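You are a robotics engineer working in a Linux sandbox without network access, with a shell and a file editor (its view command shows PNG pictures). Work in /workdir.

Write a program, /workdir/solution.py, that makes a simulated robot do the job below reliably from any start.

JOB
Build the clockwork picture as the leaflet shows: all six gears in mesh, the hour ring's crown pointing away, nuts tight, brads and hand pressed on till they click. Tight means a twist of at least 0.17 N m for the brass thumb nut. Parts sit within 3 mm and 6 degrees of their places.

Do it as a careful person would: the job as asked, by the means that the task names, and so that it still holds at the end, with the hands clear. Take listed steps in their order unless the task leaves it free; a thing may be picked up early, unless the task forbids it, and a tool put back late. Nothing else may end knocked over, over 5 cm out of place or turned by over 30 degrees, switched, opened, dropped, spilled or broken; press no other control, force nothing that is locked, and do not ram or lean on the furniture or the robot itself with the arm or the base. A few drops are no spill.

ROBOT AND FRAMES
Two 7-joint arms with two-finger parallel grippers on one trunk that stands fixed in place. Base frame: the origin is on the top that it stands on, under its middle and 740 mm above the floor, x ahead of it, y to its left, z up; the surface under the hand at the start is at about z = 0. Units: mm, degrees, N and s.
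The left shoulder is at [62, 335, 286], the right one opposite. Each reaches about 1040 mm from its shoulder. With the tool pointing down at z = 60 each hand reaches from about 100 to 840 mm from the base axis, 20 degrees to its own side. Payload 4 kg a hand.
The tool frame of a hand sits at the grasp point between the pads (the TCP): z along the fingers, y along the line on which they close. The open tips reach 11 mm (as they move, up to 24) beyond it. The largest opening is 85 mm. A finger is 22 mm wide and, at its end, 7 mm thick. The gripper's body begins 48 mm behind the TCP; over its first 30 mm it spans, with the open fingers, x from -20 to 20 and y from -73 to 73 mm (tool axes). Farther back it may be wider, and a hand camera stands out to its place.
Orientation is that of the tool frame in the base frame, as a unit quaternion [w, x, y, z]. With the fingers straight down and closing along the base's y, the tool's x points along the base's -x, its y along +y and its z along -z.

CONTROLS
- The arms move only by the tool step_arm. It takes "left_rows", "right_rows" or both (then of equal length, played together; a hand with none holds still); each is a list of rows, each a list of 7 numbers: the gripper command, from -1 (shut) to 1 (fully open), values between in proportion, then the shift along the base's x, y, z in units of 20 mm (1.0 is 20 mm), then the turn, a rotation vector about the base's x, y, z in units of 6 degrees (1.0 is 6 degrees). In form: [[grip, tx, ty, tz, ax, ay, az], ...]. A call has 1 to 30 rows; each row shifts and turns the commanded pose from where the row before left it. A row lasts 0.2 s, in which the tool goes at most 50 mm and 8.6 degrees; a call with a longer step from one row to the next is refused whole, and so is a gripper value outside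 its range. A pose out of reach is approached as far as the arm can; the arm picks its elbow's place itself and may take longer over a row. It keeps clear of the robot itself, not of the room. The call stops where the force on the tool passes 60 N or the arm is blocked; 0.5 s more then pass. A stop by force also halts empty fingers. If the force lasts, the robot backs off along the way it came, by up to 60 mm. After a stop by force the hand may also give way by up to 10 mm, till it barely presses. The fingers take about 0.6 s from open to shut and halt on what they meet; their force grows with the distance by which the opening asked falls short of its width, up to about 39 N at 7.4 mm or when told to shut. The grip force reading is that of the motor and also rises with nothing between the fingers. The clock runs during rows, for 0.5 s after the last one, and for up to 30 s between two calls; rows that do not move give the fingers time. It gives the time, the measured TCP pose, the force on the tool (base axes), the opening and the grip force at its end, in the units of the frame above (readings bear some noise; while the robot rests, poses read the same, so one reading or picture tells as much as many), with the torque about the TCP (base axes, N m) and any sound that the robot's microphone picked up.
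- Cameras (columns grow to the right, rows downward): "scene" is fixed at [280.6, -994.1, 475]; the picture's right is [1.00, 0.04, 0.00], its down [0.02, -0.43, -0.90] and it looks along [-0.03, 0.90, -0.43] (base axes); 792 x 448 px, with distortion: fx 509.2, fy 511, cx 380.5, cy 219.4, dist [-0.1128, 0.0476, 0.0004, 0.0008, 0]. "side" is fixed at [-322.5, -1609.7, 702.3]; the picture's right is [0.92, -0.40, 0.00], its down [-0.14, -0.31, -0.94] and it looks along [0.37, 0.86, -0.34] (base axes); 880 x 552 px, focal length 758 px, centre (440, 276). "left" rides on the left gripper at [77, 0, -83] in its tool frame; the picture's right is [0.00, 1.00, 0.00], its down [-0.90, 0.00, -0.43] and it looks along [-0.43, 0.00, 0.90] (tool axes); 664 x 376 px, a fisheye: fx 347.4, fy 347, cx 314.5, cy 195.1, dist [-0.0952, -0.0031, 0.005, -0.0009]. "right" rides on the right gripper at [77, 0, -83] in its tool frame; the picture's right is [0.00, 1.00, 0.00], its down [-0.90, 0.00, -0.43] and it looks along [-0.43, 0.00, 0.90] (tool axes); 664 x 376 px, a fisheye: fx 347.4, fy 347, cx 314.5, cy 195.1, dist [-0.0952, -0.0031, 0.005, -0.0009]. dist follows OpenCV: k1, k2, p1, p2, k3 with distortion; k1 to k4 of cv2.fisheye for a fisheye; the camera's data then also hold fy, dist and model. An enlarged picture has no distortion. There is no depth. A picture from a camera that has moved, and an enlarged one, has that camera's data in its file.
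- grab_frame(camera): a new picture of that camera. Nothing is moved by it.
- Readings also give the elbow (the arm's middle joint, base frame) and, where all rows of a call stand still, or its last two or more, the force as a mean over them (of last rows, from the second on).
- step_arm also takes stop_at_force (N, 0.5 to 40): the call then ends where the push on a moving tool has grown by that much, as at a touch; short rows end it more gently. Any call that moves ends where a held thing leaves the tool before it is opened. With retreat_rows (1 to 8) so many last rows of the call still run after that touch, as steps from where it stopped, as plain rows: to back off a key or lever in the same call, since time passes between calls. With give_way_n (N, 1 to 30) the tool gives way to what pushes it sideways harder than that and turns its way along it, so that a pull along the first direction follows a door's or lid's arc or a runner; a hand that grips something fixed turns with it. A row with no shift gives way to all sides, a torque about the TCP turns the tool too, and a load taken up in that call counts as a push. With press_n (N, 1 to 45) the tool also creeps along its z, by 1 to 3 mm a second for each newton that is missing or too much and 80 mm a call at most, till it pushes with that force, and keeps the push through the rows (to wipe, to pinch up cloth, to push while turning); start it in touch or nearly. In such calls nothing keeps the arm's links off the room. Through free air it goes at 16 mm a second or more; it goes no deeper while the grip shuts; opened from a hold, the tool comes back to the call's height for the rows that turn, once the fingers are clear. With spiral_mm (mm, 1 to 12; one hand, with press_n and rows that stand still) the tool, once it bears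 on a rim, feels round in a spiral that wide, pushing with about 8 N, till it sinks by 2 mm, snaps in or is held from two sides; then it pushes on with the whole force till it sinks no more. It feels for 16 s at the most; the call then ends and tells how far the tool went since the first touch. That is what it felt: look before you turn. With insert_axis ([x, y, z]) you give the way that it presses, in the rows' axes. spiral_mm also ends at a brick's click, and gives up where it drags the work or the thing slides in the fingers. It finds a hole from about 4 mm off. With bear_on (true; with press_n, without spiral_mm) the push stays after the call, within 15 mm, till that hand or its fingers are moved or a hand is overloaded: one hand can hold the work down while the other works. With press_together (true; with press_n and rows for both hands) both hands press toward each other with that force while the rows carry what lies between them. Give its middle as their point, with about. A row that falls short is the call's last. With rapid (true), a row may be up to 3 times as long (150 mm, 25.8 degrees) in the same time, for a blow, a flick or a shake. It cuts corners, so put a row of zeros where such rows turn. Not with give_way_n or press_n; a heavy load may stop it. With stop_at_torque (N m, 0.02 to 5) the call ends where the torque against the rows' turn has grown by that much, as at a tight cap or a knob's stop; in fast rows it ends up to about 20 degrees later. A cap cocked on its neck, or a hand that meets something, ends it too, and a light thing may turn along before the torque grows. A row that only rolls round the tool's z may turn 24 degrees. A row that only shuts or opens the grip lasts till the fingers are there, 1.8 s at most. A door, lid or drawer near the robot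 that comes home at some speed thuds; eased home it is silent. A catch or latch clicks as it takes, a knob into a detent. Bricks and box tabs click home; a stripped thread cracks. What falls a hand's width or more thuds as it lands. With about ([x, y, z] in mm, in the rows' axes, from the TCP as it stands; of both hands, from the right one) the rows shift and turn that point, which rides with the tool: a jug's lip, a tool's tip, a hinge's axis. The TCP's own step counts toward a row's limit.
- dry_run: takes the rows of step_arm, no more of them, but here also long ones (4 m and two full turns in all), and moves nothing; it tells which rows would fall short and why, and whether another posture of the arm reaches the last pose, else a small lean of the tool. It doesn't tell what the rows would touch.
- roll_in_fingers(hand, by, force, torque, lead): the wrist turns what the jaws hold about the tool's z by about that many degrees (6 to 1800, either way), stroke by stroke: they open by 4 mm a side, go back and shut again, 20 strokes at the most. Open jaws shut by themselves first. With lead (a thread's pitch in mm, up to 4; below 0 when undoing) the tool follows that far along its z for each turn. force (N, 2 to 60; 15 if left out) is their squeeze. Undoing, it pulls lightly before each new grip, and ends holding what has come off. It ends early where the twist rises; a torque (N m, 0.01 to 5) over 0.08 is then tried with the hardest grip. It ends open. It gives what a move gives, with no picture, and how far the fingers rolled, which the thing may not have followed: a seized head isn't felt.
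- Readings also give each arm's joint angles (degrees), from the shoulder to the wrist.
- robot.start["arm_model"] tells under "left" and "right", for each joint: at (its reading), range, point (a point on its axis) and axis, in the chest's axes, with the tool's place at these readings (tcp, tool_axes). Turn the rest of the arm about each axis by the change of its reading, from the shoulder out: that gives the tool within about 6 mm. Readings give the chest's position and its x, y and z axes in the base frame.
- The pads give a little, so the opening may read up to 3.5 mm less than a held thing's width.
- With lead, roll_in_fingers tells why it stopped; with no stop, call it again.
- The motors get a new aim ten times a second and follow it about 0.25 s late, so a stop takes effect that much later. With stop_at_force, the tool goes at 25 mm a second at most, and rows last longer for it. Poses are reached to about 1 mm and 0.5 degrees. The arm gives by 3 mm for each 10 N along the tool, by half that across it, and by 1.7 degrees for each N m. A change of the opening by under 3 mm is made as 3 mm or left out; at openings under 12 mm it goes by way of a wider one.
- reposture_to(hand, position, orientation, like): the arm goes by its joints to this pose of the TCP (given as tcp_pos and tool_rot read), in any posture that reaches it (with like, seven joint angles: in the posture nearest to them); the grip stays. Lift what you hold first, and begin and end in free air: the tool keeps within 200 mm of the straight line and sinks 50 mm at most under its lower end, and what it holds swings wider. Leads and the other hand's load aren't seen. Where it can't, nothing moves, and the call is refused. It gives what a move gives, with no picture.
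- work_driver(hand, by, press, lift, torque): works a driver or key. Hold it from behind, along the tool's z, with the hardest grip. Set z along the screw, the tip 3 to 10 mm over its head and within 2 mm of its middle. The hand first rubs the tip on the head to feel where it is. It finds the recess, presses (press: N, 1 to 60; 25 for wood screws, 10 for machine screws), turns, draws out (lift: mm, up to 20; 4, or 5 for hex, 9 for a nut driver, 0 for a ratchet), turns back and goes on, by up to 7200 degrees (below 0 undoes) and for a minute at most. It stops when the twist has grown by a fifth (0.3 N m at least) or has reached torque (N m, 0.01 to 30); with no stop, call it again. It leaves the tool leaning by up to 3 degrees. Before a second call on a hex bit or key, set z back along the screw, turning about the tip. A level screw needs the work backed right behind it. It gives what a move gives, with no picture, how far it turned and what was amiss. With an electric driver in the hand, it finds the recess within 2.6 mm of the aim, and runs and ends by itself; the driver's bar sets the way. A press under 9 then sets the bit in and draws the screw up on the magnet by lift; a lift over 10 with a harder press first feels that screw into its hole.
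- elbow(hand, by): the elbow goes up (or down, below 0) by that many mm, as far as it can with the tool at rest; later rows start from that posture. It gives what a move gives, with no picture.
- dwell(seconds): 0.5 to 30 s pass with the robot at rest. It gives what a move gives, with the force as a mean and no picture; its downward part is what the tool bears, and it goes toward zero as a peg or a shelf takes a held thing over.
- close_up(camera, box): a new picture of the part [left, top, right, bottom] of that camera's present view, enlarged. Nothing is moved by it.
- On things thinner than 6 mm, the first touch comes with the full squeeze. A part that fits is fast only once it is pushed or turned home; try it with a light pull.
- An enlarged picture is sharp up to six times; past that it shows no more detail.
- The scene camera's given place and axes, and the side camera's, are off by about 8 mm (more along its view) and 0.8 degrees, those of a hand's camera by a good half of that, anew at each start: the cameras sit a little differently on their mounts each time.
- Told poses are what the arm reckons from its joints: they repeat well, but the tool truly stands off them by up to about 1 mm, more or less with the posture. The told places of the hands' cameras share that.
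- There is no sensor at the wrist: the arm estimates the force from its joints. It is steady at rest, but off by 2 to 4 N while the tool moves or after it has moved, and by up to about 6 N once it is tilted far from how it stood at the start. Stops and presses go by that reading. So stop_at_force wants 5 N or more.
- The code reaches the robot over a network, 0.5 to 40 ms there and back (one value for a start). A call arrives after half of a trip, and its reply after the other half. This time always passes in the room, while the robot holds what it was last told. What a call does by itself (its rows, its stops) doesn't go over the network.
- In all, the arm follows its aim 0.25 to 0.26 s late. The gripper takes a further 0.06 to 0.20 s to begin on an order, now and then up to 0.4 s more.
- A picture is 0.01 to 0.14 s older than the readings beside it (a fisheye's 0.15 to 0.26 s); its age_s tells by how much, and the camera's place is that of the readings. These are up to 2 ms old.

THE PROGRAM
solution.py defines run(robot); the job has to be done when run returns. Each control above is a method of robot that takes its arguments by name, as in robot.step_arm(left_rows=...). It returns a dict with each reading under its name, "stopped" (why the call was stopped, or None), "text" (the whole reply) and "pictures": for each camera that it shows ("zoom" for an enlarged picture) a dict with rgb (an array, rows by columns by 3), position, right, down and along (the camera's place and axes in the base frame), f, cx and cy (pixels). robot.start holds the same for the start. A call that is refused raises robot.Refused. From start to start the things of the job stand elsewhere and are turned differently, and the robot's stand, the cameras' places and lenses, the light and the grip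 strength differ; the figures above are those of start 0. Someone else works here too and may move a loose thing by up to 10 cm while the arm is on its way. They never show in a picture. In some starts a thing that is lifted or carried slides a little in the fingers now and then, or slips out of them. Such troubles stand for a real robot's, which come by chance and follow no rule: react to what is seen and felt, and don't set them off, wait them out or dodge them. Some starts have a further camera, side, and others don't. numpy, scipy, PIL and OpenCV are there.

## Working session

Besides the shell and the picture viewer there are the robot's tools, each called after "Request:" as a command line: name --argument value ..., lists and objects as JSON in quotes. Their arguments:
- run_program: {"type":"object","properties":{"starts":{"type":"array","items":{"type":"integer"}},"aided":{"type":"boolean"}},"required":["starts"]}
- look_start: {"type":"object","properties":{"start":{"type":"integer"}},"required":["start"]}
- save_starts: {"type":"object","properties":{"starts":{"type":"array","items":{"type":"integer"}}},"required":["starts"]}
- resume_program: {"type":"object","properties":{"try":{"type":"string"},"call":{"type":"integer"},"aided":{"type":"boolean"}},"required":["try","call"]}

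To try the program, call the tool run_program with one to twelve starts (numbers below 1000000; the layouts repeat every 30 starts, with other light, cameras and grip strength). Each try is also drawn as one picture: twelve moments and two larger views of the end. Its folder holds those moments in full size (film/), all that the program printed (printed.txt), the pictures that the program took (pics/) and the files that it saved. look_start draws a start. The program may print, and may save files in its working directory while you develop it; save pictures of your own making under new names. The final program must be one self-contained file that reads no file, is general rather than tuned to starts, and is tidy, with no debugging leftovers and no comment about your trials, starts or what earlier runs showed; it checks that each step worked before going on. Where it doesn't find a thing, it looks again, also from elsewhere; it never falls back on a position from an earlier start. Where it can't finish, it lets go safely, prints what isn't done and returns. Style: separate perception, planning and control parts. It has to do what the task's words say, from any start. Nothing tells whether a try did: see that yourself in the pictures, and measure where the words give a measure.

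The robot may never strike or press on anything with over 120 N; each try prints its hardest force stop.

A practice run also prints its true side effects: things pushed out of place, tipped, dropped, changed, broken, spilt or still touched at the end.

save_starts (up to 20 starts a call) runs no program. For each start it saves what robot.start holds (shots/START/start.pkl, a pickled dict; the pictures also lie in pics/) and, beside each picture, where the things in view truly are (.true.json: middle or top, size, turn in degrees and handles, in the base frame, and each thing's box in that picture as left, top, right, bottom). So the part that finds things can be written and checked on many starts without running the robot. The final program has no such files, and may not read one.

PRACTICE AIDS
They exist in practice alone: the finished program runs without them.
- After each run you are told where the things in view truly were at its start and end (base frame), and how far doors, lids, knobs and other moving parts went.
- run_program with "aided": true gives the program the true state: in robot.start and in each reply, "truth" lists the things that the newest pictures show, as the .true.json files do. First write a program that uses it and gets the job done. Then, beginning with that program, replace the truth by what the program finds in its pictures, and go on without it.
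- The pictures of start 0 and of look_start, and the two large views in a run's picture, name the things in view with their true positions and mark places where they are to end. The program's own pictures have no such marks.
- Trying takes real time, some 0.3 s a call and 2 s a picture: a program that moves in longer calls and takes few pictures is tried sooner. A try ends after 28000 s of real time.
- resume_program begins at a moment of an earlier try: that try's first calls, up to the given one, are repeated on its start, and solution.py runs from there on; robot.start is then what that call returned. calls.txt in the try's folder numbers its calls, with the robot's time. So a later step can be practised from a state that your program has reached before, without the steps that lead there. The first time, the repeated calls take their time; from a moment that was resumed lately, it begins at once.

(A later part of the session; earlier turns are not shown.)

```bash
cd /workdir; cat src/f_plan.py
```

```text
@dataclass(eq=False)
class Part:
    shape: Shape
    pose: np.ndarray
    place: Place = None
    fixed: bool = False                          # whether it has clicked home or borne the twist
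    refused: list = field(default_factory=list)  # tool poses in which taking or leaving it failed

    @property
    def middle(self):
        return apply(self.pose, self.shape.waist)

    @property
    def floor(self):
        """The height of its lowest point."""
        return max(self.middle[2] - self.shape.depth(self.pose[:3, :3]), 0)

    @property
    def raised(self):
        return self.floor > BATTEN_TOP / 2

    @property
    def fallen(self):
        """Whether it lies too far over to be taken as if it stood."""
        return lean_of(self.pose) > 55 if self.shape in GEARS + [RING] else overturned(self.pose)

    def askew(self, grasp):
        """Whether the pads meet it on its edges, so that it may turn between them."""
        return self.fallen and 0.1 < abs(grasp[2, 1]) < 0.95

    def width(self, grasp):
        """How wide it is between the fingers: at its grip or, if it has fallen over, at its waist or over all."""
        if self.shape is RING:
            return BAND_WIDTH if abs(apply(grasp, UP * tip_reach(BAND_WIDTH))[1]) > 10 else RING.grip_width
        if not self.fallen:
            return self.shape.grip_width
        return np.ptp(self.shape.hull @ grasp[:3, 1]) if abs(grasp[2, 1]) > 0.1 else 2 * self.shape.drums[0][0]

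    def least_width(self, grasp):
        return min(self.width(grasp), self.shape.height) if self.askew(grasp) else self.width(grasp)

    def posts(self):
        x, y, radius, top = np.array(self.shape.posts, float).T
        middles, (cos, sin) = apply(self.pose, np.c_[x, y, top / 2]), np.abs(heading(lean_of(self.pose))[:2])
        return np.c_[middles[:, :2], np.hypot(radius, sin * top / 2), middles[:, 2] + cos * top / 2 + sin * radius]


@functools.lru_cache
def hand_balls(opening):
    """Balls (x, y, z, radius) in the tool frame that cover a hand, its camera and its wrist."""
    tip, gap = tip_reach(opening), opening / 2
    balls = [(0, 0, -85, 40), (0, 0, -130, 42), (87, 0, -92, 22), (55, 0, -110, 18), (-58, 0, -97, 22),
             (55, 20, -157, 32), (55, -20, -157, 32)] + [(0, 0, -z, 50) for z in range(180, 331, 50)]
    for side in (-1, 1):
        points = [box_points(np.linspace(-11, 11, 7), side * (gap + np.array([0, 3.5, 7])), (tip,)),
                  box_points((-8, 0, 8), side * (gap + np.array([11, 15])), (tip - 5,)),
                  box_points((-11, 11), side * (gap + np.array([0, 7])), (tip - 12, tip - 25))]
        balls += [(*point, 0) for point in np.vstack(points)]
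        balls += [(0, side * (gap + 16), tip - 52, 19), (0, side * 52, -65, 24)]
    return np.array(balls, float)


def hand_at(pose, opening):
    balls = hand_balls(round(opening))
    return np.c_[apply(pose, balls[:, :3]), balls[:, 3]]


def post_bodies(posts):
    return [drum_points((x, y), radius + 2, 0, min(top, 300)) for x, y, radius, top in posts]


# A plate juts out over the foot of the robot's mast. What lies under it is reached on a slant.
PLATE_FRONT, PLATE_SIDE, PLATE_BOTTOM, PLATE_TOP = 71.0, 28.0, 62.0, 102.0
PLATE = box_points((-PLATE_FRONT, PLATE_FRONT), (-PLATE_SIDE, PLATE_SIDE), (PLATE_BOTTOM, PLATE_TOP))
SLANT = 0.4


def lifted(pose, lift):
    """The tool's pose so much higher, and backed out from under the plate if it is near it."""
    x, y, z = apply(pose, UP * tip_reach(0))
    under = x < PLATE_FRONT + 45 and abs(y) < PLATE_SIDE + 45 and z < PLATE_TOP
    return moved(pose, np.array([SLANT * under, 0, 1]) * lift)


class Table:
    """What is known to stand on the table."""

    def __init__(self, shoulders):
        self.board = self.leaflet = None
        self.parts, self.battens = [], []
        self.parking = {}  # for each arm's reach, the pose in which its hand waits while the other works
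        self.frame = [(*shoulder[:2], 54.0, 750.0) for shoulder in shoulders]
        self.frame += [(0, 0, 48.0, PLATE_TOP), (0, 0, 30.0, 900.0)]

    def spot(self, point, height):
        """The pose on the board at this point of it and this height above the table."""
        return self.board @ upright([*point, height - BOARD_TOP])

    def loose(self, shape):
        return [part for part in self.parts if part.shape is shape and part.place is None]

    def complete(self, shape):
        return sum(part.shape is shape for part in self.parts) >= KIT[shape]

    def add(self, part):
        """A part of a kind that is complete has been moved: the nearest one known is taken to be it."""
        same = sorted(self.loose(part.shape), key=lambda other: apart(other.middle, part.middle))
        if same and (self.complete(part.shape) or apart(same[0].middle, part.middle) < 10):
            self.parts.remove(same[0])
        if not self.complete(part.shape):
            self.parts.append(part)
        if part.shape is RING and part.raised and not self.battens:
            self.battens = [(x, y, 7.0, BATTEN_TOP) for x, y, _ in apply(part.pose, BATTENS)]

    def occupant(self, place):
        return next((part for part in self.parts if part.place is place), None)

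    def move_board(self, board):
        for part in self.parts:
            if part.place is not None:
                part.pose = board @ inverse(self.board) @ part.pose
        self.board = board

    def posts(self, but=None, battens=True):
        """Upright cylinders (x, y, radius, top) that cover what stands on the table and on the board."""
        rows = self.frame + self.battens * battens
        if self.board is not None:
            rows += [(*self.spot(pin, 0)[:2, 3], 3.0, 41.0) for pin in PINS]
            rows += [(*self.spot(stud, 0)[:2, 3], 3.5, 50.0) for stud in STUDS]
        return np.vstack([rows] + [part.posts() for part in self.parts if part is not but])

    def obstacles(self, reach, load):
        """The posts that this arm has to keep clear of, the other arm's waiting hand among them."""
        hands = [(*pose[:2, 3], 105.0, 750.0) for other, pose in self.parking.items() if other is not reach]
        return np.vstack([self.posts(but=load), *hands])

    def bodies(self):
        """The corners of convex bodies that cover all of it but the battens, on which the ring may lie."""
        xs, ys = np.outer(BOARD_HALF + 13, (-1, 1))
        board = apply(self.board, box_points(xs, ys, (-BOARD_TOP, 0)))
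        return post_bodies(self.posts(battens=False)) + [PLATE, board, easel_corners(self.leaflet)]

    def decoys(self, shape):
        """Bodies that cover what might be taken for a part of this kind; of a mounted gear that is its hub."""
        posts = [part.posts()[-1:] if part.place and part.shape in GEARS else part.posts()
                 for part in self.parts if part.shape.colour == shape.colour]
        return post_bodies(np.vstack([self.frame] + posts)) + [PLATE, easel_corners(self.leaflet)]

    def footings(self, eye, point, lift):
        """Where a thing may lie whose middle, lift above its footing, is seen from the eye in line with this point."""
        found, broad = [], [post for post in self.posts() if post[2] > 8.1 and BOARD_TOP < post[3] < 55]
        for height in sorted({0, BOARD_TOP, *(round(top) for *_, top in broad)}):
            spot = eye + (point - eye) * (eye[2] - height - lift) / (eye[2] - point[2]) - UP * lift
            on_board = (np.abs(apply(inverse(self.board), spot)[:2]) < BOARD_HALF).all()
            tops = [round(top) for x, y, radius, top in broad if apart(spot, (x, y)) < radius]
            if height in tops + [BOARD_TOP * on_board]:
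                found.append(spot)
        return found

    def room(self, balls, posts):
        """The smallest sideways gap between these balls and anything that reaches up to them."""
        low = balls[:, 2] - balls[:, 3]
        gaps = np.linalg.norm(balls[:, None, :2] - posts[:, :2], axis=2) - posts[:, 2] - balls[:, 3:]
        room = np.min(gaps, where=low[:, None] < posts[:, 3] + 0.5, initial=999.0)
        x, y, z, radius = balls.T
        front = PLATE_FRONT - SLANT * np.maximum(PLATE_BOTTOM - z - radius, 0)
        gaps = np.hypot(np.maximum(np.abs(x) - front, 0), np.maximum(np.abs(y) - PLATE_SIDE, 0)) - radius
        room = np.min(gaps, where=low < PLATE_TOP + 0.5, initial=room)
        if self.board is not None:
            room = min(room, self.wall_room(balls))
            over = np.abs(apply(inverse(self.board), balls[:, :3])[:, :2])
            for *half, top in BOARD_BLOCKS:
                room = np.min((over - half).max(axis=1) - radius, where=low < top + 0.5, initial=room)
        if self.leaflet is not None:
            x, y, z = apply(inverse(self.leaflet), balls[:, :3]).T
            cos, sin = heading(LEAFLET_LEAN)[:2]
            gaps = np.max([z * sin - x * cos, np.abs(y) - LEAFLET_WIDTH / 2, z - LEAFLET_LENGTH * cos,
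                           x - EASEL_DEPTH], axis=0)
            room = min(room, (gaps - radius - np.clip(z / 6 - 4, -2, 10)).min())
        return room

    def wall_room(self, balls):
        return WALL - (apply(inverse(self.board), balls[:, :3])[:, 0] + balls[:, 3]).max()

    def hand_room(self, pose, opening, posts):
        return self.room(hand_at(pose, opening), posts)


def off_the_wall(reach, table, outwards, *rest, room=20.0):
    """The arm's pose aloft, swung towards the trunk as far as it takes to keep this room to the wall."""
    poses = [reach.aloft(outwards - swing, *rest) for swing in range(0, 120, 5)]
    return max(poses, key=lambda pose: min(table.wall_room(hand_at(pose, FULL_OPENING)), room))


def exits(reach, pose):
    """Poses above, beside and nearer to the shoulder than this one, by way of which a detour may lead."""
    level = pose_of(pose[:3, 3], tool_axes(bearing(pose[:, 1]) - 90))
    for base, height, distance, swing in itertools.product([pose] + [level] * (lean_of(pose) < 170), (0, 220, 340),
                                                           (999, 420, 280), (0, -15, 15)):
        angle, own, *rest = reach.stance(at_height(base, max(height, pose[2, 3])))
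        yield reach.pose([angle + swing, max(min(own, distance), least_distance(rest[0]) + 8), *rest])


def detour(reach, start, goal, clear):
    """The corners of the shortest clear way by an exit at each end; None if there is none."""
    ends = [[(np.linalg.norm(via[:3, 3] - end[:3, 3]), via) for via in exits(reach, end) if clear(end, via)]
            for end in (start, goal)]
    pairs = sorted(itertools.product(*ends), key=lambda two: two[0][0] + two[1][0])
    return next(([start, out, into, goal] for (_, out), (_, into) in pairs if clear(out, into)), None)


def wriggle(reach, start, goal, clear):
    """The corners of a way through a tight spot: chains of short clear moves grow from both ends till two meet."""
    dice, own, other = np.random.default_rng(0), [[start]], [[goal]]
    for _ in range(3000):
        own, other = other, own
        near, far = (chains[dice.integers(len(chains))] for chains in (own, other))
        via = reach.pose(reach.stance(near[-1]) + dice.normal(0, [7, 35, 35, 20, 8]))
        if near[0][2, 3] <= via[2, 3] < 360 and lean_of(via) > 135 and clear(near[-1], via):
            own.append(near + [via])
            if clear(via, far[-1]):
                corners = own[-1] + far[::-1]
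                return shortened(corners if corners[0] is start else corners[::-1], clear)
    return None


def shortened(corners, clear):
    """The way without the corners that can be cut."""
    if len(corners) < 3:
        return corners
    onward = next((k for k in range(len(corners) - 1, 1, -1) if clear(corners[0], corners[k])), 1)
    return corners[:1] + shortened(corners[onward:], clear)


def route(reach, table, start, goal, opening, load=None):
    """Poses that lead from start to goal within reach and clear of everything; None if there are none."""
    posts = table.obstacles(reach, load) + [0, 0, 0, 12]
    rooms = [table.hand_room(pose, opening, posts) for pose in (start, goal)]
    wanted, margin = min(12.0, min(rooms) - 1), min(-6.0, reach.margin(start) - 1)

    def clear(a, b):
        return all(reach.margin(pose) > margin and table.hand_room(pose, opening, posts) >= wanted
                   for pose in reach.sweep(a, b))

    if rooms[1] < 0 or reach.margin(goal) < -6:
        return None
    if clear(start, goal):
        return reach.sweep(start, goal)
    corners = detour(reach, start, goal, clear) or wriggle(reach, start, goal, clear)
    return corners and [pose for a, b in zip(corners, corners[1:]) for pose in reach.sweep(a, b)]


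HOVER = 75.0
PLAY = 8.0  # how much wider than a part the fingers open to let go of it, and at least to take it
SLACK = 2.0  # the room that the fingers should have
ROUND_TURNS = range(0, 360, 15)
TILTS = (0, 12, -12, 20, -20, 28, -28, 2, -2, 35, -35, 42, -42)  # a slight tilt stands for a grip with the pads' end
LEAVING_TILTS = range(42, -67, -3)
ON_ITS_SIDE = 60.0  # with less unrest than this a part rights itself
LUG_HOLDS = [(heading(yaw) * (LUG + 4.5), yaw, 7.0) for yaw in (0, 180)]  # these keep the ring under the camera
BAND_HOLDS = [(heading(angle + half) * BAND, angle + flip, depth) for angle in range(40, 141, 20)
              for half, flip, depth in itertools.product((0, 180), (90, -90), (5.0, 1.2))]


def hub_grasps(shape, tilt):
    """Tool poses in a part's frame that hold it by its middle, with the pads' lower corner when tilted."""
    slope, found = np.sin(np.radians(abs(tilt))), []
    edge = min(3.5, 1.4 / slope) if tilt else 11  # from that corner to the part's axis
    height = shape.grip_height + edge * slope - min(3 * slope, 0.9)
    reach = np.array([np.sign(tilt) * (11 - edge), 0, tip_reach(shape.grip_width)])
    for yaw in range(0, 360, 10):
        over_pointer = shape is HAND and abs(wrap(yaw, 180)) > 20
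        if tilt or not over_pointer:
            axes = tool_axes(yaw, tilt)
            found.append(pose_of(UP * (height + 1.5 * over_pointer) - axes @ reach, axes))
    return found


def ring_grasps(ring, tilt, holds):
    """Tool poses in the ring's frame for these holds (point, yaw, depth), no deeper than the table allows."""
    found = []
    for point, yaw, deepest in holds:
        axes, middle = tool_axes(yaw, tilt), point + UP * RING.height / 2
        across, _, along = np.abs(ring.pose[2, :3] @ axes)
        free = apply(ring.pose, middle)[2] - (1.5 if ring.raised else RING.grip_height)
        depth = min(deepest, (free - 11 * across) / along)
        if depth + 4.5 * np.sin(np.radians(tilt)) > 0.4:
            found.append(pose_of(middle + axes[:, 2] * (depth - tip_reach(RING.grip_width)), axes))
    return found


def waist_grasps(part, tilt):
    """Tool poses in an overturned part's frame that hold it about its waist, clear of its footing."""
    cos, sin = heading(abs(tilt))[:2]
    free = part.middle[2] - part.floor - (1.5 if part.raised else 0.7)
    edge = np.clip((free - cos) / sin, 4, 12) if abs(tilt) > 5 else 3.5 if tilt else 11  # from the pads' lower corner
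    reach = np.array([np.sign(tilt) * (11 - edge), 0, -min((free - edge * sin) / cos, 5)])
    if part.shape is HAND and not aslant(part.pose):
        yaws = [yaw_of(part.pose) + yaw for yaw in ROUND_TURNS if abs(wrap(yaw, 180)) <= 30]
    elif aslant(part.pose):
        yaws = bearing(part.pose[:, 2]) + np.arange(0, 360, 22.5 if abs(lean_of(part.pose) - 90) < 15 else 180)
    else:
        yaws = ROUND_TURNS
    found = [inverse(part.pose) @ pose_of(part.middle, tool_axes(yaw, tilt)) for yaw in yaws]
    found = [grasp @ pose_of(-reach - UP * tip_reach(part.width(grasp))) for grasp in found]
    return [grasp for grasp in found if part.shape is not HAND or not (part.askew(grasp) or on_pointer(grasp))]


def on_pointer(grasp):
    """Whether a finger would come down on the clock hand's pointer."""
    x, y, z = apply(inverse(grasp), HAND.hull).T
    return ((np.abs(x) < 11.5) & (np.abs(np.abs(y) - 17) < 6) & (z < tip_reach(HAND.grip_width) - 1)).any()


def grasps(part, tilt, to_fit):
    if part.shape is RING:
        return ring_grasps(part, tilt, LUG_HOLDS if to_fit else LUG_HOLDS + BAND_HOLDS)
    return waist_grasps(part, tilt) if part.fallen else hub_grasps(part.shape, tilt)


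def unrest(shape, rotation):
    """How far from upright a part stays when it is set down like this."""
    lean, tall = lean_of(rotation), shape.depth(rotation) > 15
    if lean < (74 if tall else 25):
        return lean * (0.1 if tall else 0.6)
    return ON_ITS_SIDE + (max(84 - lean, 2.5 * (lean - 84)) if abs(lean - 87) < 11 and not tall else 40)


def righting(part, grasp):
    """The unrest and the rotation in which the part is best set down from this grasp."""
    if not part.fallen:
        return 0, np.eye(3)
    if part.askew(grasp):
        return 3 * ON_ITS_SIDE, part.pose[:3, :3]
    options = [(tool_axes(0, tilt) @ grasp[:3, :3].T, 0.05 * abs(tilt) + max(-42 - tilt, 0)) for tilt in LEAVING_TILTS]
    rated = [(unrest(part.shape, rotation) + strain, rotation) for rotation, strain in options]
    return min(rated, key=lambda one: one[0])


def pinch_of(shape, grasp):
    """The point between the pads about which a held part may swing, in the tool's frame."""
    point = [np.sign(grasp[0, 3]) * LUG, 0, RING.height / 2] if shape is RING else UP * (shape.grip_height + 4)
    return apply(inverse(grasp), point)


def merit(reach, table, pose, opening, posts):
    """How comfortably the arm works at this pose: up to 30, below 0 if it is tight, below -SLACK if it cannot."""
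    margin = min(reach.margin(pose), reach.margin(lifted(pose, HOVER)))
    room = min(table.hand_room(lifted(pose, lift), opening, posts) for lift in (0, 12)) if margin > 0 else -1
    return min(room, 16) + min(margin / 2, 14) if room > SLACK else room - SLACK


def takings(reach, table, part, tilt, to_fit=False):
    """The grasps that this arm can take the part with and their merits, the best first."""
    posts, found = table.obstacles(reach, part), []
    for grasp in grasps(part, tilt, to_fit):
        pose = part.pose @ grasp
        if abs(pose[2, 1]) < 0.2 and not any(gap(pose, other) < 22 for other in part.refused):
            found.append((merit(reach, table, pose, part.width(grasp) + PLAY, posts), grasp))
    found = [one for one in found if one[0] > (0 if to_fit else -SLACK)]
    return sorted(found, key=lambda one: (part.askew(one[1]), -one[0]))


def leavings(reach, table, part, grasp, poses):
    """The poses in which the part may end and their merits with this grasp, the best first."""
    posts, opening = table.obstacles(reach, part), part.width(grasp) + PLAY
    rated = [(merit(reach, table, pose @ grasp, opening, posts), pose) for pose in poses]
    return sorted(rated, key=lambda one: (-round(one[0]), abs(reach.stance(one[1] @ grasp)[3])))


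def endings(table, place):
    """The poses in which a part sits rightly in its place; a gear's teeth face the gaps of the one before."""
    shape, seat = place.shape, table.spot(place.point, place.seat)
    if shape in (RING, HAND):
        return [seat]
    if shape not in GEARS[1:]:
        return [seat @ upright(np.zeros(3), yaw) for yaw in ROUND_TURNS]
    before = table.occupant(STEPS[STEPS.index(place) - 1])
    towards = bearing(seat[:3, 3] - before.pose[:3, 3])
    tooth = towards + 180 + (0.5 - (yaw_of(before.pose) - towards) / before.shape.period) * shape.period
    return [upright(seat[:3, 3], yaw) for yaw in np.arange(0, 359, shape.period) + tooth]


def sits_right(table, place, pose):
    offset = inverse(table.spot(place.point, place.seat)) @ pose
    askew = abs(yaw_of(offset)) if place.shape.period == 360 else 0
    high = offset[2, 3] > (1.5 if place.shape is NUT else 2.6)
    return np.hypot(*offset[:2, 3]) < 2.5 and not high and lean_of(offset) < 4 and askew < 5


def plan_fitting(reaches, table, part, place):
    """The merit, arm and grasp that bring the part to its place in one go; None if there is none."""
    best = None
    tilts = TILTS[:7] if part.shape is RING else (0,) if lean_of(part.pose) < 12 else ()
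    for reach, tilt in itertools.product(reaches, tilts):
        bonus = -0.3 * abs(tilt) - apart(part.middle, reach.shoulder) / 150
        for taking, grasp in takings(reach, table, part, tilt, to_fit=True):
            if best and taking + bonus <= best[0]:
                break
            leaving = leavings(reach, table, part, grasp, endings(table, place))[0][0]
            if leaving > 0 and (best is None or min(taking, leaving) + bonus > best[0]):
                best = (min(taking, leaving) + bonus, reach, grasp)
    return best


def plan_fetching(reaches, table, part):
    """The merit, arm and grasp that take the part from where it lies, and right it most; None if there is none."""
    options = []
    for reach, tilt in itertools.product(reaches, TILTS):
        strain = 0.4 * abs(tilt) + 3 * (tilt != 0) + apart(part.middle, reach.shoulder) / 300
        options += [(taking - strain - righting(part, grasp)[0], reach, grasp)
                    for taking, grasp in takings(reach, table, part, tilt)[:4]]
    return max(options, key=lambda option: option[0], default=None)


def prospect(reaches, table, part, pose, place):
    """How well the work would go on with the part set down in this pose."""
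    lying, stands = part.pose, unrest(part.shape, pose[:3, :3]) < ON_ITS_SIDE
    part.pose = upright([*pose[:2, 3], 0], yaw_of(pose)) if stands else pose
    plan = plan_fitting(reaches, table, part, place) if stands else plan_fetching(reaches, table, part)
    part.pose = lying
    return max(plan[0] + (0 if stands else 28), 0) if plan else 0


def plan_resting(reaches, reach, table, part, grasp, attitude, place):
    """A free pose on the table for the held part, from which it can be brought to its place if there is such a pose."""
    posts = table.posts(but=part)
    spots = [table.spot(point[:2], 0)[:3, 3] for point in box_points(range(-210, 151, 30), range(-420, 421, 30), (0,))]
    clearance = max(part.shape.radius, part.fallen * part.width(grasp)) + 22
    spots = [spot for spot in spots if table.room(np.array([[*spot, clearance]]), posts) > 0
             and all(apart(spot, other[:3, 3]) > 90 for other in part.refused)]
    spots.sort(key=lambda spot: apart(spot, part.middle) + apart(spot, table.board[:3, 3]))
    best = (-1, None)
    for spot in spots:
        poses = [part.shape.lying(spot, turn(UP * yaw) @ attitude) for yaw in ROUND_TURNS]
        for leaving, pose in leavings(reach, table, part, grasp, poses)[:6 if overturned(attitude) else 1]:
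            if leaving > max(best[0], 0):
                ahead = prospect(reaches, table, part, pose, place) if place else leaving
                best = max(best, (min(leaving, ahead), pose), key=lambda one: one[0])
        if best[0] > 17:
            break
    return best[1]
```

```bash
cd /workdir; cat src/g_control.py; sed -n 1,230p src/h_job.py
```

```text
# ======================================================================== control

ROW_SHIFT, ROW_TURN, CALL_ROWS = 20.0, 6.0, 30


class Setback(Exception):
    """Something did not go as planned, and may be tried anew."""


class Arm:
    """Moves one arm and takes pictures with its camera."""

    def __init__(self, robot, side):
        self.robot, self.side = robot, side
        self.reach = Reach(robot.start, side)
        self.reading = robot.start
        self.aim, self.rests = self.pose, 1
        self.jaws = 1.0
        self.clicked = False  # whether a click was heard since this was last cleared
        self.cramped = False  # whether it could not follow, or its upper arm has tipped backwards
        self.bumped = False   # whether it has run into something
        self.mount = np.eye(4)
        self.lens = self.look()
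        self.seat = inverse(self.pose) @ self.lens.told

    @property
    def pose(self):
        w, x, y, z = self.reading[self.side + "_tool_rot"]
        return pose_of(self.reading[self.side + "_tcp_pos"], Rotation.from_quat([x, y, z, w]).as_matrix())

    @property
    def opening(self):
        return self.reading[self.side + "_opening"]

    @property
    def span(self):
        """The widest that the jaws stand during the next move."""
        return max(self.opening, (self.jaws + 1) * FULL_OPENING / 2)

    @property
    def twist(self):
        """The twist of its stance, counted on past half a turn as the last joint has gone."""
        joint = -self.reach.sign * self.reading[self.side + "_joint angles"][6]
        return joint + wrap(self.reach.stance(self.aim)[3] - joint)

    def call(self, control, **arguments):
        try:
            return getattr(self.robot, control)(**arguments)
        except self.robot.Refused as why:
            self.aim = self.pose
            raise Setback(f"{control} was refused: {why}") from why

    def note(self, reading, as_aimed=False):
        """Keeps the commanded pose in step with the readings, averaging out their scatter; returns what went wrong."""
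        self.reading = reading
        self.clicked |= any(sound in str(reading.get("heard")) for sound in ("snap", "click"))
        self.bumped |= any(sign in str(reading["stopped"]) for sign in ("passed its limit", "something outside"))
        self.cramped |= reading[self.side + "_joint angles"][1] < -3
        miss = gap(self.aim, self.pose)
        trace("    MISS", miss, reading["text"][:700]) if as_aimed and miss > 25 else None
        self.rests = min(self.rests + 1, 6) if as_aimed and miss < 3 else 1
        shift, spin = difference(self.aim, self.pose)
        self.aim = pose_of(self.aim[:3, 3] + shift / self.rests, turn(spin / self.rests) @ self.aim[:3, :3])
        if as_aimed and miss > 25:
            self.cramped = True
            return "it fell short"
        return reading["stopped"]

    def play(self, steps, **options):
        """Sends steps of shift and turn; returns why they were stopped, if they were."""
        for first in range(0, len(steps), CALL_ROWS):
            rows = []
            for shift, spin in steps[first:first + CALL_ROWS]:
                rows.append([self.jaws, *(shift / ROW_SHIFT).tolist(), *(spin / ROW_TURN).tolist()])
                self.aim = pose_of(self.aim[:3, 3] + shift, turn(spin) @ self.aim[:3, :3])
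            reading = self.call("step_arm", **{self.side + "_rows": rows}, **options)
            stopped = self.note(reading, not reading["stopped"] and "press_n" not in options)
            if stopped:
                return stopped
        return None

    def follow(self, poses, pace=40.0, **options):
        """Goes through these poses, at most pace mm to a row."""
        steps, here = [], self.aim
        for pose in poses:
            shift, spin = difference(here, pose)
            count = 1 + int(max(np.linalg.norm(shift) / pace, np.linalg.norm(spin) / 8))
            steps, here = steps + [(shift / count, spin / count)] * count, pose
        return self.play(merged(steps, pace) + still(2), **options)

    def go(self, poses, pace=40.0):
        """Follows poses in free air and checks that it got there; small misses, as a press leaves, are made good."""
        for path in [poses] + [poses[-1:]] * 4:
            stopped = self.follow(path, pace)
            miss = gap(poses[-1], self.pose)
            if stopped or not 3 <= miss < 25:
                break
        if stopped or miss >= 3:
            raise Setback(f"the {self.side} arm did not get there: {stopped or 'out of reach'}")

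    def feel(self, goal, pace, force=8.0):
        """Goes slowly towards the goal till it touches something; returns how far above the goal it ends."""
        self.follow([goal], pace, stop_at_force=force)
        trace("    feel", self.pose[:3, 3] - goal[:3, 3], self.reading[self.side + "_wrist_force"], str(self.reading["stopped"])[:70])
        return self.pose[2, 3] - goal[2, 3]

    def press(self, force, rows=5, **options):
        return self.play(still(rows), press_n=force, **options)

    def set_jaws(self, opening):
        self.jaws = float(np.clip(2 * opening / FULL_OPENING - 1, -1, 1))

    def grip(self, opening):
        self.set_jaws(opening)
        self.play(still(1))

    def roll(self, angle, torque):
        """Screws down what lies between the fingers; returns how far they rolled and the twist that stopped them."""
        reading = self.call("roll_in_fingers", hand=self.side, by=float(angle), lead=THREAD_PITCH, torque=torque)
        stopped = self.note(reading)
        self.set_jaws(self.opening)
        trace("    roll", angle, torque, self.pose[:3, 3], self.reading.get("fingers rolled"), self.reading.get("strokes"), stopped, self.reach.stance(self.pose))
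        utmost = re.search(r"at about ([\d.]+) N m", stopped or "")
        if stopped and not utmost and "twist" not in stopped:
            raise Setback(f"the {self.side} hand could not turn the nut: {stopped}")
        return reading["fingers rolled"], float(utmost[1]) if utmost else torque if stopped else 0.0

    def reposture(self, pose):
        x, y, z, w = Rotation.from_matrix(pose[:3, :3]).as_quat().tolist()
        self.note(self.call("reposture_to", hand=self.side, position=pose[:3, 3].tolist(), orientation=[w, x, y, z],
                            like=self.reach.joints(pose)))
        self.cramped = False

    def view(self, reading, name):
        fingers = [apply(self.pose, body) for body in finger_bodies(self.opening)]
        return View(reading["pictures"][name], self.mount).without(fingers)

    def look(self):
        return self.view(self.call("grab_frame", camera=self.side), self.side)

    def look_at(self, points):
        """An enlarged picture of as much of these points as is in view."""
        pixels = self.lens.at(self.pose @ self.seat @ self.mount).project(points)
        size = np.array(self.lens.rgb.shape[1::-1])
        low, high = (np.clip(corner, 0, size) for corner in (pixels.min(axis=0) - 6, pixels.max(axis=0) + 6))
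        if min(high - low) < 16:
            raise Setback(f"the {self.side} camera does not face what it should see")
        half = np.maximum((high - low) / 2, 40)
        middle = np.clip((high + low) / 2, half, size - half)
        box = np.round([*(middle - half), *(middle + half)]).astype(int).tolist()
        return self.view(self.call("close_up", camera=self.side, box=box), "zoom")


def still(count):
    return [(np.zeros(3), np.zeros(3))] * count


def merged(steps, pace):
    """Joins neighbouring steps as long as they fit into one row."""
    joined = steps[:1]
    for shift, spin in steps[1:]:
        both = (joined[-1][0] + shift, turn_vector(turn(spin) @ turn(joined[-1][1])))
        if np.linalg.norm(both[0]) <= pace and np.linalg.norm(both[1]) <= 8:
            joined[-1] = both
        else:
            joined.append((shift, spin))
    return joined

# ======================================================================== the job

SAFE_HEIGHT = 335.0
CARRY_HEIGHT = 92.0
ATTEMPTS = 10
BUMPS = 3  # after so many the hands stay up
# Bearing, distance, height and twist of the poses from which an arm looks over the table.
OVERVIEWS = [(-35, 430, SAFE_HEIGHT, 0), (-30, 320, SAFE_HEIGHT, 140), (-55, 330, SAFE_HEIGHT, 120)]
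SURVEYS = [(-62, 330, 250, 20), (-20, 290, 230, 0), (50, 290, 230, 0), (15, 430, SAFE_HEIGHT, 0),
           (15, 330, SAFE_HEIGHT, 140), (-30, 300, 250, 110)]
# Twist and height of the poses from which an arm looks at the rivets to calibrate its camera.
CALIBRATIONS = [(130, 200), (45, 115), (-45, 200), (-130, 115), (-90, 160), (0, 150), (90, 130)]
GLANCES = [(0, 220), (110, 160), (-110, 160)]  # the same for looking round a place where a part was lost


class Builder:
    def __init__(self, robot):
        self.robot = robot
        self.arms = [Arm(robot, side) for side in ("left", "right")]
        self.reaches = [arm.reach for arm in self.arms]
        self.table = Table([reach.shoulder for reach in self.reaches])
        self.busy = None   # the arm that is out over the table
        self.held = None   # the part in its fingers
        self.grasp = None  # the tool's pose in that part's frame
        self.ready = False  # whether the part can be fitted as it is held
        self.bumps = 0
        self.done = []

    # ---------------------------------------------------------------- getting about

    def travel(self, arm, goal):
        if self.busy not in (None, arm):
            self.park(self.busy)
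        self.busy = arm
        if arm.cramped:
            self.straighten(arm)
        if arm.bumped:
            self.take_stock(arm)
        if self.bumps >= BUMPS and goal[2, 3] < SAFE_HEIGHT - 1:
            raise Setback("something unseen is in the way")
        self.rise(arm)
        excess = arm.twist - np.clip(arm.twist, -TWIST_LIMIT, TWIST_LIMIT)
        if abs(excess) > 4:
            arm.go([pose_of(arm.aim[:3, 3], turn(-UP * excess) @ arm.aim[:3, :3])])
        poses = route(arm.reach, self.table, arm.aim, goal, arm.span, self.held)
        if poses is None:
            raise Setback(f"the {arm.side} arm has no clear way")
        arm.go(poses, pace=25 if self.held else 45)

    def rise(self, arm, height=CARRY_HEIGHT):
        if arm.aim[2, 3] < height - 3:
            arm.go([lifted(arm.aim, height - arm.aim[2, 3])], pace=20)

    def straighten(self, arm):
        """Brings the arm, high above everything, into the posture that the plans count on."""
        with contextlib.suppress(Setback):
            self.rise(arm, SAFE_HEIGHT + 25)
        self.rise(arm, SAFE_HEIGHT - 80)
        for outwards in (5, 35, -25):
            with contextlib.suppress(Setback):
                return arm.reposture(off_the_wall(arm.reach, self.table, outwards, 330, SAFE_HEIGHT + 25, room=120))
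        raise Setback(f"the {arm.side} arm cannot change its posture")

    def take_stock(self, arm):
        """After a bump the arm goes up and looks anew where the leaflet stands."""
        arm.bumped, self.bumps = False, self.bumps + 1
        self.rise(arm, SAFE_HEIGHT - 50)
        stops = [stop for swing in (0, -25) for stop in self.overview_stops(arm, swing)]
        self.place_leaflet([arm.look() for _ in itertools.chain([arm], self.tour(stops))])

    def park(self, arm):
        self.table.parking[arm.reach] = off_the_wall(arm.reach, self.table, 50, 340, SAFE_HEIGHT)
        self.travel(arm, self.table.parking[arm.reach])
        self.busy = None

    def get_ready(self):
        for arm in self.arms:
            self.straighten(arm)
        for arm in self.arms:
            self.park(arm)

    def tour(self, stops):
        """Takes each arm to its pose, leaving out those that it cannot get to."""
        for arm, pose in stops:
            try:
                self.travel(arm, pose)
            except Setback:
                trace("  skipped", sys.exc_info()[1])
                continue
            yield arm

    # ---------------------------------------------------------------- finding things

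    def overview_stops(self, arm, swing):
        return [(arm, off_the_wall(arm.reach, self.table, outwards + swing, *rest)) for outwards, *rest in OVERVIEWS]

    def survey_stops(self, arm):
        """Poses from which the arm sees the table round its foot, and those outskirts that are nearer to it."""
        poses = [off_the_wall(arm.reach, self.table, *stance) for stance in SURVEYS]
        for point in apply(self.table.board, OUTSKIRTS):
            if 450 < apart(point, arm.reach.shoulder) <= min(apart(point, reach.shoulder) for reach in self.reaches):
                poses.append(arm.reach.above(point, 140 * arm.reach.sign, SAFE_HEIGHT))
        return [(arm, pose) for pose in poses]

    def get_bearings(self, attempt):
        """Finds the board, and with it the wall, before a hand leaves its place; to look anew they rise and turn."""
        for arm in self.arms if attempt else ():
            self.rise(arm, SAFE_HEIGHT)
            arm.go([spun(arm.aim, arm.aim[:3, 3], -np.copysign(60, arm.twist))])
        scene = View(self.robot.grab_frame(camera="scene")["pictures"]["scene"], np.eye(4))
        self.table.board = rough_board([scene] + [arm.look() for arm in self.arms])
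        if self.table.board is None:
            raise Setback("the board is not to be seen")

    def find_everything(self):
        overviews = self.find_board()
        for arm in self.arms[::-1]:
            self.calibrate(arm)
            self.place_leaflet([view.at(view.told @ own.mount) for own, view in overviews])
            for _ in self.tour(self.survey_stops(arm)):
                self.scan(arm)
        trace("found", len(self.table.parts), six(self.table.leaflet))

    def find_board(self):
        """Looks from high up till the board and the leaflet are found; returns the views and their arms."""
        overviews = []
        for swing in (0, 25, -25):
            stops = [stop for arm in self.arms for stop in self.overview_stops(arm, swing)]
            overviews += [(arm, arm.look()) for arm in self.tour(stops)]
            views = [view for _, view in overviews]
            board, leaflet = rough_board(views), find_leaflet(views, self.table.board)
            if board is not None and leaflet is not None:
                self.table.board, self.table.leaflet = board, leaflet
                return overviews
        raise Setback("the board and the leaflet are not both to be seen")

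    def place_leaflet(self, views):
        leaflet = find_leaflet(views, self.table.board)
        if leaflet is not None:
            self.table.leaflet = leaflet

    def calibrate(self, arm):
        board, sightings = self.table.board, []
        for _ in self.tour((arm, arm.reach.above(board[:3, 3], *stance)) for stance in CALIBRATIONS):
            view = arm.look_at(apply(board, RIVETS * 1.15))
            points, pixels = find_rivets(view, board, rough=True)
            if len(points) >= 7:
                sightings.append((view, points, pixels))
            if len(sightings) >= 4:
                mount, found, error = calibrate(sightings, board)
                trace("mount", six(mount), six(found), error, [len(s[1]) for s in sightings])
                if error < 0.25:
                    arm.mount, self.table.board = mount, found
                    return
                sightings.remove(min(sightings, key=lambda sighting: len(sighting[1])))
        raise Setback(f"the {arm.side} camera cannot make out the board's rivets")

    def scan(self, arm, lost=None):
        """Looks for parts that are not yet known; one of the lost kind may lie any way up, and anywhere."""
        view = arm.look()
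        chart = Chart(view.without(self.table.bodies()), self.table.board)
        if chart.table is None:
            return
        for middle, radius in chart.blobs():
            if self.table.room(np.array([[*middle[:2], 0, 0]]), self.table.posts(battens=False)) > 3:
                with contextlib.suppress(Setback):
                    found = identify(arm.look_at(drum_points(middle, radius + 12, 0, 20)), middle, radius, lost)
                    trace("    blob", middle[:2], radius, found and found[0].name, found and six(found[1]))
                    if found:
                        self.table.add(Part(*found))
            if lost and self.table.complete(lost):
                return
        if lost:
            covered = covered_spots(view.without(post_bodies(self.table.posts())), self.table.board)
            coloured = Chart(view.without(self.table.decoys(lost)), self.table.board).spots(lost.colour, chart.table)
            for point in covered[:2] + coloured[:4]:
                with contextlib.suppress(Setback):
                    if self.pick_out(arm, lost, self.table.footings(view.eye, point, 0.7 * lost.height), chart.table):
                        return

    def pick_out(self, arm, shape, points, table_colour):
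        """Looks for a part that lies at one of these points among other things; returns whether it is there."""
        if not points:
            return False
        reach = 8 + 0.7 * shape.radius
        view = arm.look_at(np.vstack([drum_points(one, shape.radius + reach, one[2], one[2] + 20) for one in points]))
        keep("pick", view, shape.name, points)
        fit = locate(view.without(self.table.decoys(shape)), shape, points, reach, True, table_colour)
        if fit:
            trace("    picked", six(fit.pose))
            self.table.add(Part(shape, fit.pose))
        return bool(fit)

    def search(self, shape, near=None):
        """Looks for a loose part of this kind, first round the given point and then everywhere."""
        stops = [stop for arm in self.arms for stop in self.survey_stops(arm)]
        if near is not None:
            arm = self.busy
            stops = [(arm, arm.reach.above(near, twist * arm.reach.sign, height)) for twist, height in GLANCES] + stops
        self.rise(self.busy)
        for arm in self.arms:
            arm.set_jaws(FULL_OPENING)
        known = len(self.table.loose(shape))
        for arm in self.tour(stops):
            self.scan(arm, shape)
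            if len(self.table.loose(shape)) > known:
                return

    def find_again(self, part):
        self.table.parts.remove(part)
        self.search(part.shape, part.middle * [1, 1, 0])

    def sight_board(self, arm):
        board = fit_board(arm.look_at(apply(self.table.board, RIVETS * 1.1)), self.table.board)
        if board is None:
            raise Setback("the board does not show")
        trace("  board", six(board))
        self.table.move_board(upright([*board[:2, 3], BOARD_TOP], yaw_of(board)))
        return board

    def look_at_part(self, arm, shape, pose, margin):
        return arm.look_at(apply(pose, drum_points((0, 0), shape.radius + margin, 0, shape.height)))

    def sight_held(self, arm, slack):
        """Measures how the part sits in the fingers."""
        shape, guess = self.held.shape, arm.pose @ inverse(self.grasp)
        view = self.look_at_part(arm, shape, guess, 8)
        fit = measure_held(view, shape, guess, arm.pose @ pose_of(pinch_of(shape, self.grasp)), slack)
        trace("  held", six(inverse(arm.pose) @ guess)[:3], (np.array(difference(guess, fit.pose)) @ arm.pose[:3, :3]).ravel(), fit.quality, fit.extent)
```

```bash
cd /workdir; sed -n 230,545p src/h_job.py
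```

```text
        trace("  held", six(inverse(arm.pose) @ guess)[:3], (np.array(difference(guess, fit.pose)) @ arm.pose[:3, :3]).ravel(), fit.quality, fit.extent)
        keep("held", view, shape.name, guess, arm.pose, fit.pose)
        if not fit.good:
            raise Setback(f"the {shape.name} does not show in the fingers")
        self.grasp = inverse(fit.pose) @ arm.pose

    def sight_seat(self, arm, place, yaw):
        """The pose of the part on this pin, seen from elsewhere too unless it sits right; None if there is none."""
        seat, pose = upright(self.table.spot(place.point, place.seat)[:3, 3], yaw), None
        others = self.tour((arm, arm.reach.above(seat[:3, 3], twist, 125)) for twist in (0, 80, -80))
        for _ in itertools.chain([arm], others):
            view = self.look_at_part(arm, place.shape, seat, 14)
            fit = measure_on_pin(view, place.shape, seat, place.mouth - place.seat)
            trace("  seat", six(inverse(seat) @ fit.pose), fit.quality, fit.extent)
            keep("seat", view, place.shape.name, seat, arm.pose, fit.pose)
            if fit.quality > (0.72 if place.fast else 0.6) and fit.extent > 0.45:
                if pose is not None or sits_right(self.table, place, fit.pose):
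                    return fit.pose
                pose = fit.pose
        return pose

    # ---------------------------------------------------------------- taking and leaving

    def sight_lying(self, arm, part, pose):
        """Measures the part under the hand; returns the tool's pose, made to follow it."""
        shape, before = part.shape, part.pose
        view = self.look_at_part(arm, shape, before, 14)
        fit = measure_resting(view, shape, before, 12, 25 if aslant(before) else 180)
        trace("  lies", shape.name, arm.side, six(fit.pose), fit.quality, fit.extent, arm.reach.stance(pose))
        keep("lies", view, shape.name, before, arm.pose, fit.pose)
        if not fit.good:
            self.find_again(part)
            raise Setback(f"the {shape.name} was not where it had been")
        axis = 2 if aslant(before) else 0
        spin = wrap(bearing(fit.pose[:, axis]) - bearing(before[:, axis])) if axis or shape.period == 360 else 0
        middle, part.pose = part.middle, fit.pose
        if apart(middle, part.middle) > 6 or abs(spin) > 8 or abs(lean_of(before) - lean_of(fit.pose)) > 8:
            part.refused.clear()
            raise Setback(f"the {shape.name} has moved")
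        return moved(spun(pose, middle, spin), part.middle - middle)

    def take(self, arm, part, grasp):
        name, pose, width = part.shape.name, part.pose @ grasp, part.width(grasp)
        room = self.table.hand_room(pose, width + PLAY, self.table.posts(but=part))
        opening = width + PLAY + np.clip(2 * (room - 4), 0, 7)
        part.refused.append(pose)
        self.rise(arm)
        arm.set_jaws(opening)
        self.travel(arm, lifted(pose, HOVER))
        pose = self.sight_lying(arm, part, pose)
        arm.go([lifted(pose, 30)], pace=20)
        if arm.feel(pose, 3.0) > 2.5:
            raise Setback(f"the fingers met something on their way down to the {name}")
        arm.grip(0)
        trace("  opening", arm.opening, arm.pose[:3, 3] - pose[:3, 3])
        if max(arm.opening - width, part.least_width(grasp) - arm.opening) > max(3, 0.14 * width):
            arm.grip(opening)
            raise Setback(f"the fingers missed the {name}")
        self.held, self.grasp = part, inverse(part.pose) @ arm.pose
        part.refused.clear()
        if self.ready and lean_of(pose) > 175 and lean_of(part.pose) < 5:
            self.sight_held(arm, (2, 1, 0.3, 0.3, 0.5, 3))

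    def holds(self, arm):
        return arm.opening > 0.72 * self.held.width(self.grasp)

    def check_hold(self, arm):
        if not self.holds(arm):
            raise Setback(f"the {self.held.shape.name} slipped out of the fingers")

    def let_go(self, arm):
        part, self.held = self.held, None
        part.refused.clear()
        pose = arm.pose @ inverse(self.grasp)
        arm.grip(part.width(self.grasp) + PLAY)
        part.pose = pose

    def put_down(self, arm, place=None):
        """Sets the held part on a free spot; one that had fallen over is turned towards upright and looked at anew."""
        part, fallen = self.held, self.held.fallen
        attitudes = [righting(part, self.grasp)[1]] + [part.pose[:3, :3]] * fallen
        spots = (plan_resting(self.reaches, arm.reach, self.table, part, self.grasp, one, place) for one in attitudes)
        spot = next((spot for spot in spots if spot is not None), None)
        if spot is None:
            raise Setback("there is no free spot on the table")
        pose = spot @ self.grasp
        part.refused.append(pose)
        trace("  resting", apply(spot, part.shape.waist), lean_of(spot), arm.reach.stance(pose))
        self.travel(arm, lifted(pose, CARRY_HEIGHT - pose[2, 3]))
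        arm.go([lifted(pose, 15)], pace=20)
        arm.feel(moved(pose, -2 * UP), 1.2)
        self.check_hold(arm)
        self.let_go(arm)
        part.pose = spot
        if fallen:
            self.find_again(part)

    def choose(self, place):
        """A part to take up and the plan for it: one to fit, else one to set down better, else one in its way."""
        parts = self.table.loose(place.shape)
        beside = [other for other in self.table.parts if other.place is None and other.shape is not place.shape
                  and any(apart(other.middle, part.middle) < other.shape.radius + 40 for part in parts)]
        fitting = functools.partial(plan_fitting, place=place)
        for planner, candidates in ((fitting, parts), (plan_fetching, parts), (plan_fetching, beside)):
            plans = [(plan, part) for part in candidates if (plan := planner(self.reaches, self.table, part))]
            if plans:
                (_, reach, grasp), part = max(plans, key=lambda one: one[0][0])
                return self.arms[self.reaches.index(reach)], part, grasp, planner is fitting
            if planner is plan_fetching and any(part.refused for part in parts):
                break
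        for part in parts:
            part.refused.clear()
        self.find_again(parts[0])
        raise Setback(f"the {place.shape.name} is out of reach")

    def fetch(self, place):
        """Gets a part for this place into the fingers, first righting it or setting it within better reach."""
        for _ in range(6):
            if not self.table.loose(place.shape):
                self.search(place.shape)
            if not self.table.loose(place.shape):
                raise Setback(f"no {place.shape.name} is to be seen")
            arm, part, grasp, self.ready = self.choose(place)
            self.take(arm, part, grasp)
            if self.ready:
                return
            self.put_down(arm, place if part.shape is place.shape else None)
        raise Setback(f"the {place.shape.name} cannot be brought to its place")

    # ---------------------------------------------------------------- fitting

    def line_up(self, arm, place):
        """Brings the held part over its place; returns the pose in which it will be home."""
        ending = leavings(arm.reach, self.table, self.held, self.grasp, endings(self.table, place))[0][1]
        self.travel(arm, at_height(ending @ self.grasp, CARRY_HEIGHT))
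        self.check_hold(arm)
        on_board = inverse(self.table.board) @ ending
        board = self.sight_board(arm)
        self.sight_held(arm, (2, 0.5, 1.0, 0.4, 1.5, 3))
        return board @ on_board

    def lower(self, arm, seat, clearance):
        """Lowers the held part from this far above its seat till it touches; returns how far short it stays."""
        arm.go([moved(seat @ self.grasp, UP * clearance)], pace=15)
        short = arm.feel(moved(seat @ self.grasp, -UP), 1.2) - 1
        self.check_hold(arm)
        return short

    def slip_on(self, arm, place):
        """Puts the held part onto its pin, as far as it goes without force; returns the pose of its seat."""
        seat = self.line_up(arm, place)
        short = self.lower(arm, seat, place.mouth + 4 - place.seat)
        on_teeth = place.shape in GEARS and abs(short - GEAR_THICKNESS) < 2
        if short > place.rest and not on_teeth:
            arm.press(10, rows=2, spiral_mm=3)
            self.check_hold(arm)
            short = arm.pose[2, 3] - (seat @ self.grasp)[2, 3]
            trace("  spiral", short, (arm.pose - seat @ self.grasp)[:2, 3], arm.reading["stopped"])
        for share in (0.2, -0.2, 0.45) if place.shape in GEARS else ():
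            if abs(short - GEAR_THICKNESS) < 2.5:
                short = self.lower(arm, seat @ upright(np.zeros(3), share * place.shape.period), GEAR_THICKNESS + 3)
        trace("  short", short)
        if short > place.rest:
            raise Setback(f"the {place.shape.name} stopped {short:.1f} mm short of its seat")
        return seat

    def stand_over(self, arm, part, height, opening):
        """The upright pose at this height over a mounted part; the hand is brought above it if it is not there."""
        position = apply(part.pose, UP * height)
        if apart(arm.aim[:3, 3], position) < 4 and lean_of(arm.aim) > 175:
            return pose_of(position, tool_axes(bearing(arm.aim[:, 1]) - 90))
        grasp = pose_of(UP * height, DOWN)
        turns = [upright(part.pose[:3, 3], yaw) for yaw in ROUND_TURNS]
        pose = leavings(arm.reach, self.table, part, grasp, turns)[0][1] @ grasp
        arm.set_jaws(opening)
        self.travel(arm, at_height(pose, CARRY_HEIGHT))
        return pose

    def press_home(self, arm, part):
        """Presses on the part with the shut fingertips till it clicks."""
        self.rise(arm)
        top = self.stand_over(arm, part, part.shape.height + tip_reach(0), 0)
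        arm.set_jaws(0)
        arm.go([moved(top, UP * 12)], pace=10)
        arm.clicked = False
        arm.feel(moved(top, -6 * UP), 1.0)
        for force in (25, 35, 45):
            arm.press(force)
            trace("  press", force, arm.pose[:3, 3] - top[:3, 3], arm.reading[arm.side + "_wrist_force"])
            if arm.clicked:
                break
        part.fixed = arm.clicked
        self.rise(arm)
        arm.grip(FULL_OPENING)

    def tighten(self, arm, nut):
        """Runs the nut down and tightens it till it bears the twist."""
        for _ in range(6):
            pose = self.stand_over(arm, nut, NUT.grip_height + tip_reach(NUT.grip_width), NUT.grip_width + PLAY)
            if arm.feel(pose, 3.0) > 2.5:
                raise Setback("the fingers met something on their way down to the nut")
            short = max(nut.pose[2, 3] - nut.place.seat, 0)
            rolled, twist = arm.roll(min(360 * short / THREAD_PITCH + 180, 900), NUT_TORQUE)
            nut.pose = moved(nut.pose, -UP * min(rolled / 360 * THREAD_PITCH, short))
            if twist or short == 0:
                arm.roll(60, NUT_TORQUE)
                nut.fixed = arm.roll(45, NUT_PROOF)[1] > NUT_TIGHT
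            if nut.fixed:
                break

    def mount(self, place):
        """Brings a part onto its pin and lets go of it."""
        if self.held is None:
            self.fetch(place)
        arm, part = self.busy, self.held
        arm.clicked = False
        self.slip_on(arm, place)
        self.let_go(arm)
        part.place, part.fixed = place, arm.clicked and place.shape in (BRAD, HAND)
        return part

    def fit(self, place):
        """One step of the leaflet, taken up where a setback may have left it."""
        part = self.table.occupant(place) or self.mount(place)
        arm, name = self.busy, place.shape.name
        if place.fast and not part.fixed:
            fasten = self.tighten if place.shape is NUT else self.press_home
            fasten(arm, part)
        self.rise(arm)
        self.sight_board(arm)
        pose = self.sight_seat(arm, place, yaw_of(part.pose))
        if pose is None and not part.fixed:
            self.find_again(part)
            raise Setback(f"the {name} does not show in its place")
        part.pose = part.pose if pose is None else pose
        if pose is not None and not sits_right(self.table, place, pose):
            part.place = place if place.fast else None
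            raise Setback(f"the {name} does not sit right")
        if place.fast and not part.fixed:
            raise Setback(f"the {name} is not fast")

    def recover(self, place, attempt):
        """Looks for a part that has slipped out, or sets one down that will not go on, to take it anew."""
        arm, part = self.busy, self.held
        if part is None:
            return
        if self.holds(arm):
            if attempt % 2 or not self.ready:
                self.put_down(arm, place if part.shape is place.shape else None)
            return
        self.held, part.pose = None, arm.pose @ inverse(self.grasp)
        self.rise(arm)
        arm.grip(FULL_OPENING)
        over_pin = self.ready and apart(part.middle, self.table.spot(place.point, 0)[:3, 3]) < 15
        pose = self.sight_seat(arm, place, yaw_of(part.pose)) if over_pin else None
        if pose is None:
            self.find_again(part)
        else:
            part.pose, part.place = pose, place

    def take_step(self, place, attempt):
        if attempt:
            self.recover(place, attempt - 1)
        self.fit(place)

    def build(self):
        for place in STEPS[len(self.done):]:
            checkpoint(self, f"step {len(self.done)} {place.shape.name}")
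            persist(functools.partial(self.take_step, place), ATTEMPTS, f"fit the {place.shape.name}")
            self.done.append(place)

    def withdraw(self, attempt):
        """Sets down what is held, on a free spot or else where the hand is, and takes the hand away from the work."""
        arm = self.busy
        if self.held and not attempt:
            self.put_down(arm)
        elif self.held:
            arm.feel(at_height(arm.aim, tip_reach(arm.opening)), 3.0)
            self.let_go(arm)
        if arm:
            self.park(arm)


def persist(action, attempts, aim):
    """Tries the action, which is told the number of the attempt, till it gets through without a setback."""
    for attempt in range(attempts):
        try:
            return action(attempt)
        except Setback as why:
            print("Setback:", why)
            checkpoint(BUILDER[0], "setback")
    raise Setback(f"could not {aim}")


@contextlib.contextmanager
def reporting():
    try:
        yield
    except Setback as why:
        print("Giving up:", why)


def run(robot):
    builder = Builder(robot)
    with reporting():
        persist(builder.get_bearings, 3, "find the board")
        persist(lambda _: builder.get_ready(), 3, "get the arms ready")
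        persist(lambda _: builder.find_everything(), 3, "survey the table")
        builder.build()
    with reporting():
        persist(builder.withdraw, 3, "take the hands clear")
    missing = [place.shape.name for place in STEPS if place not in builder.done]
    print("Not done: " + ", ".join(missing) if missing else "The clockwork picture is built.")
```

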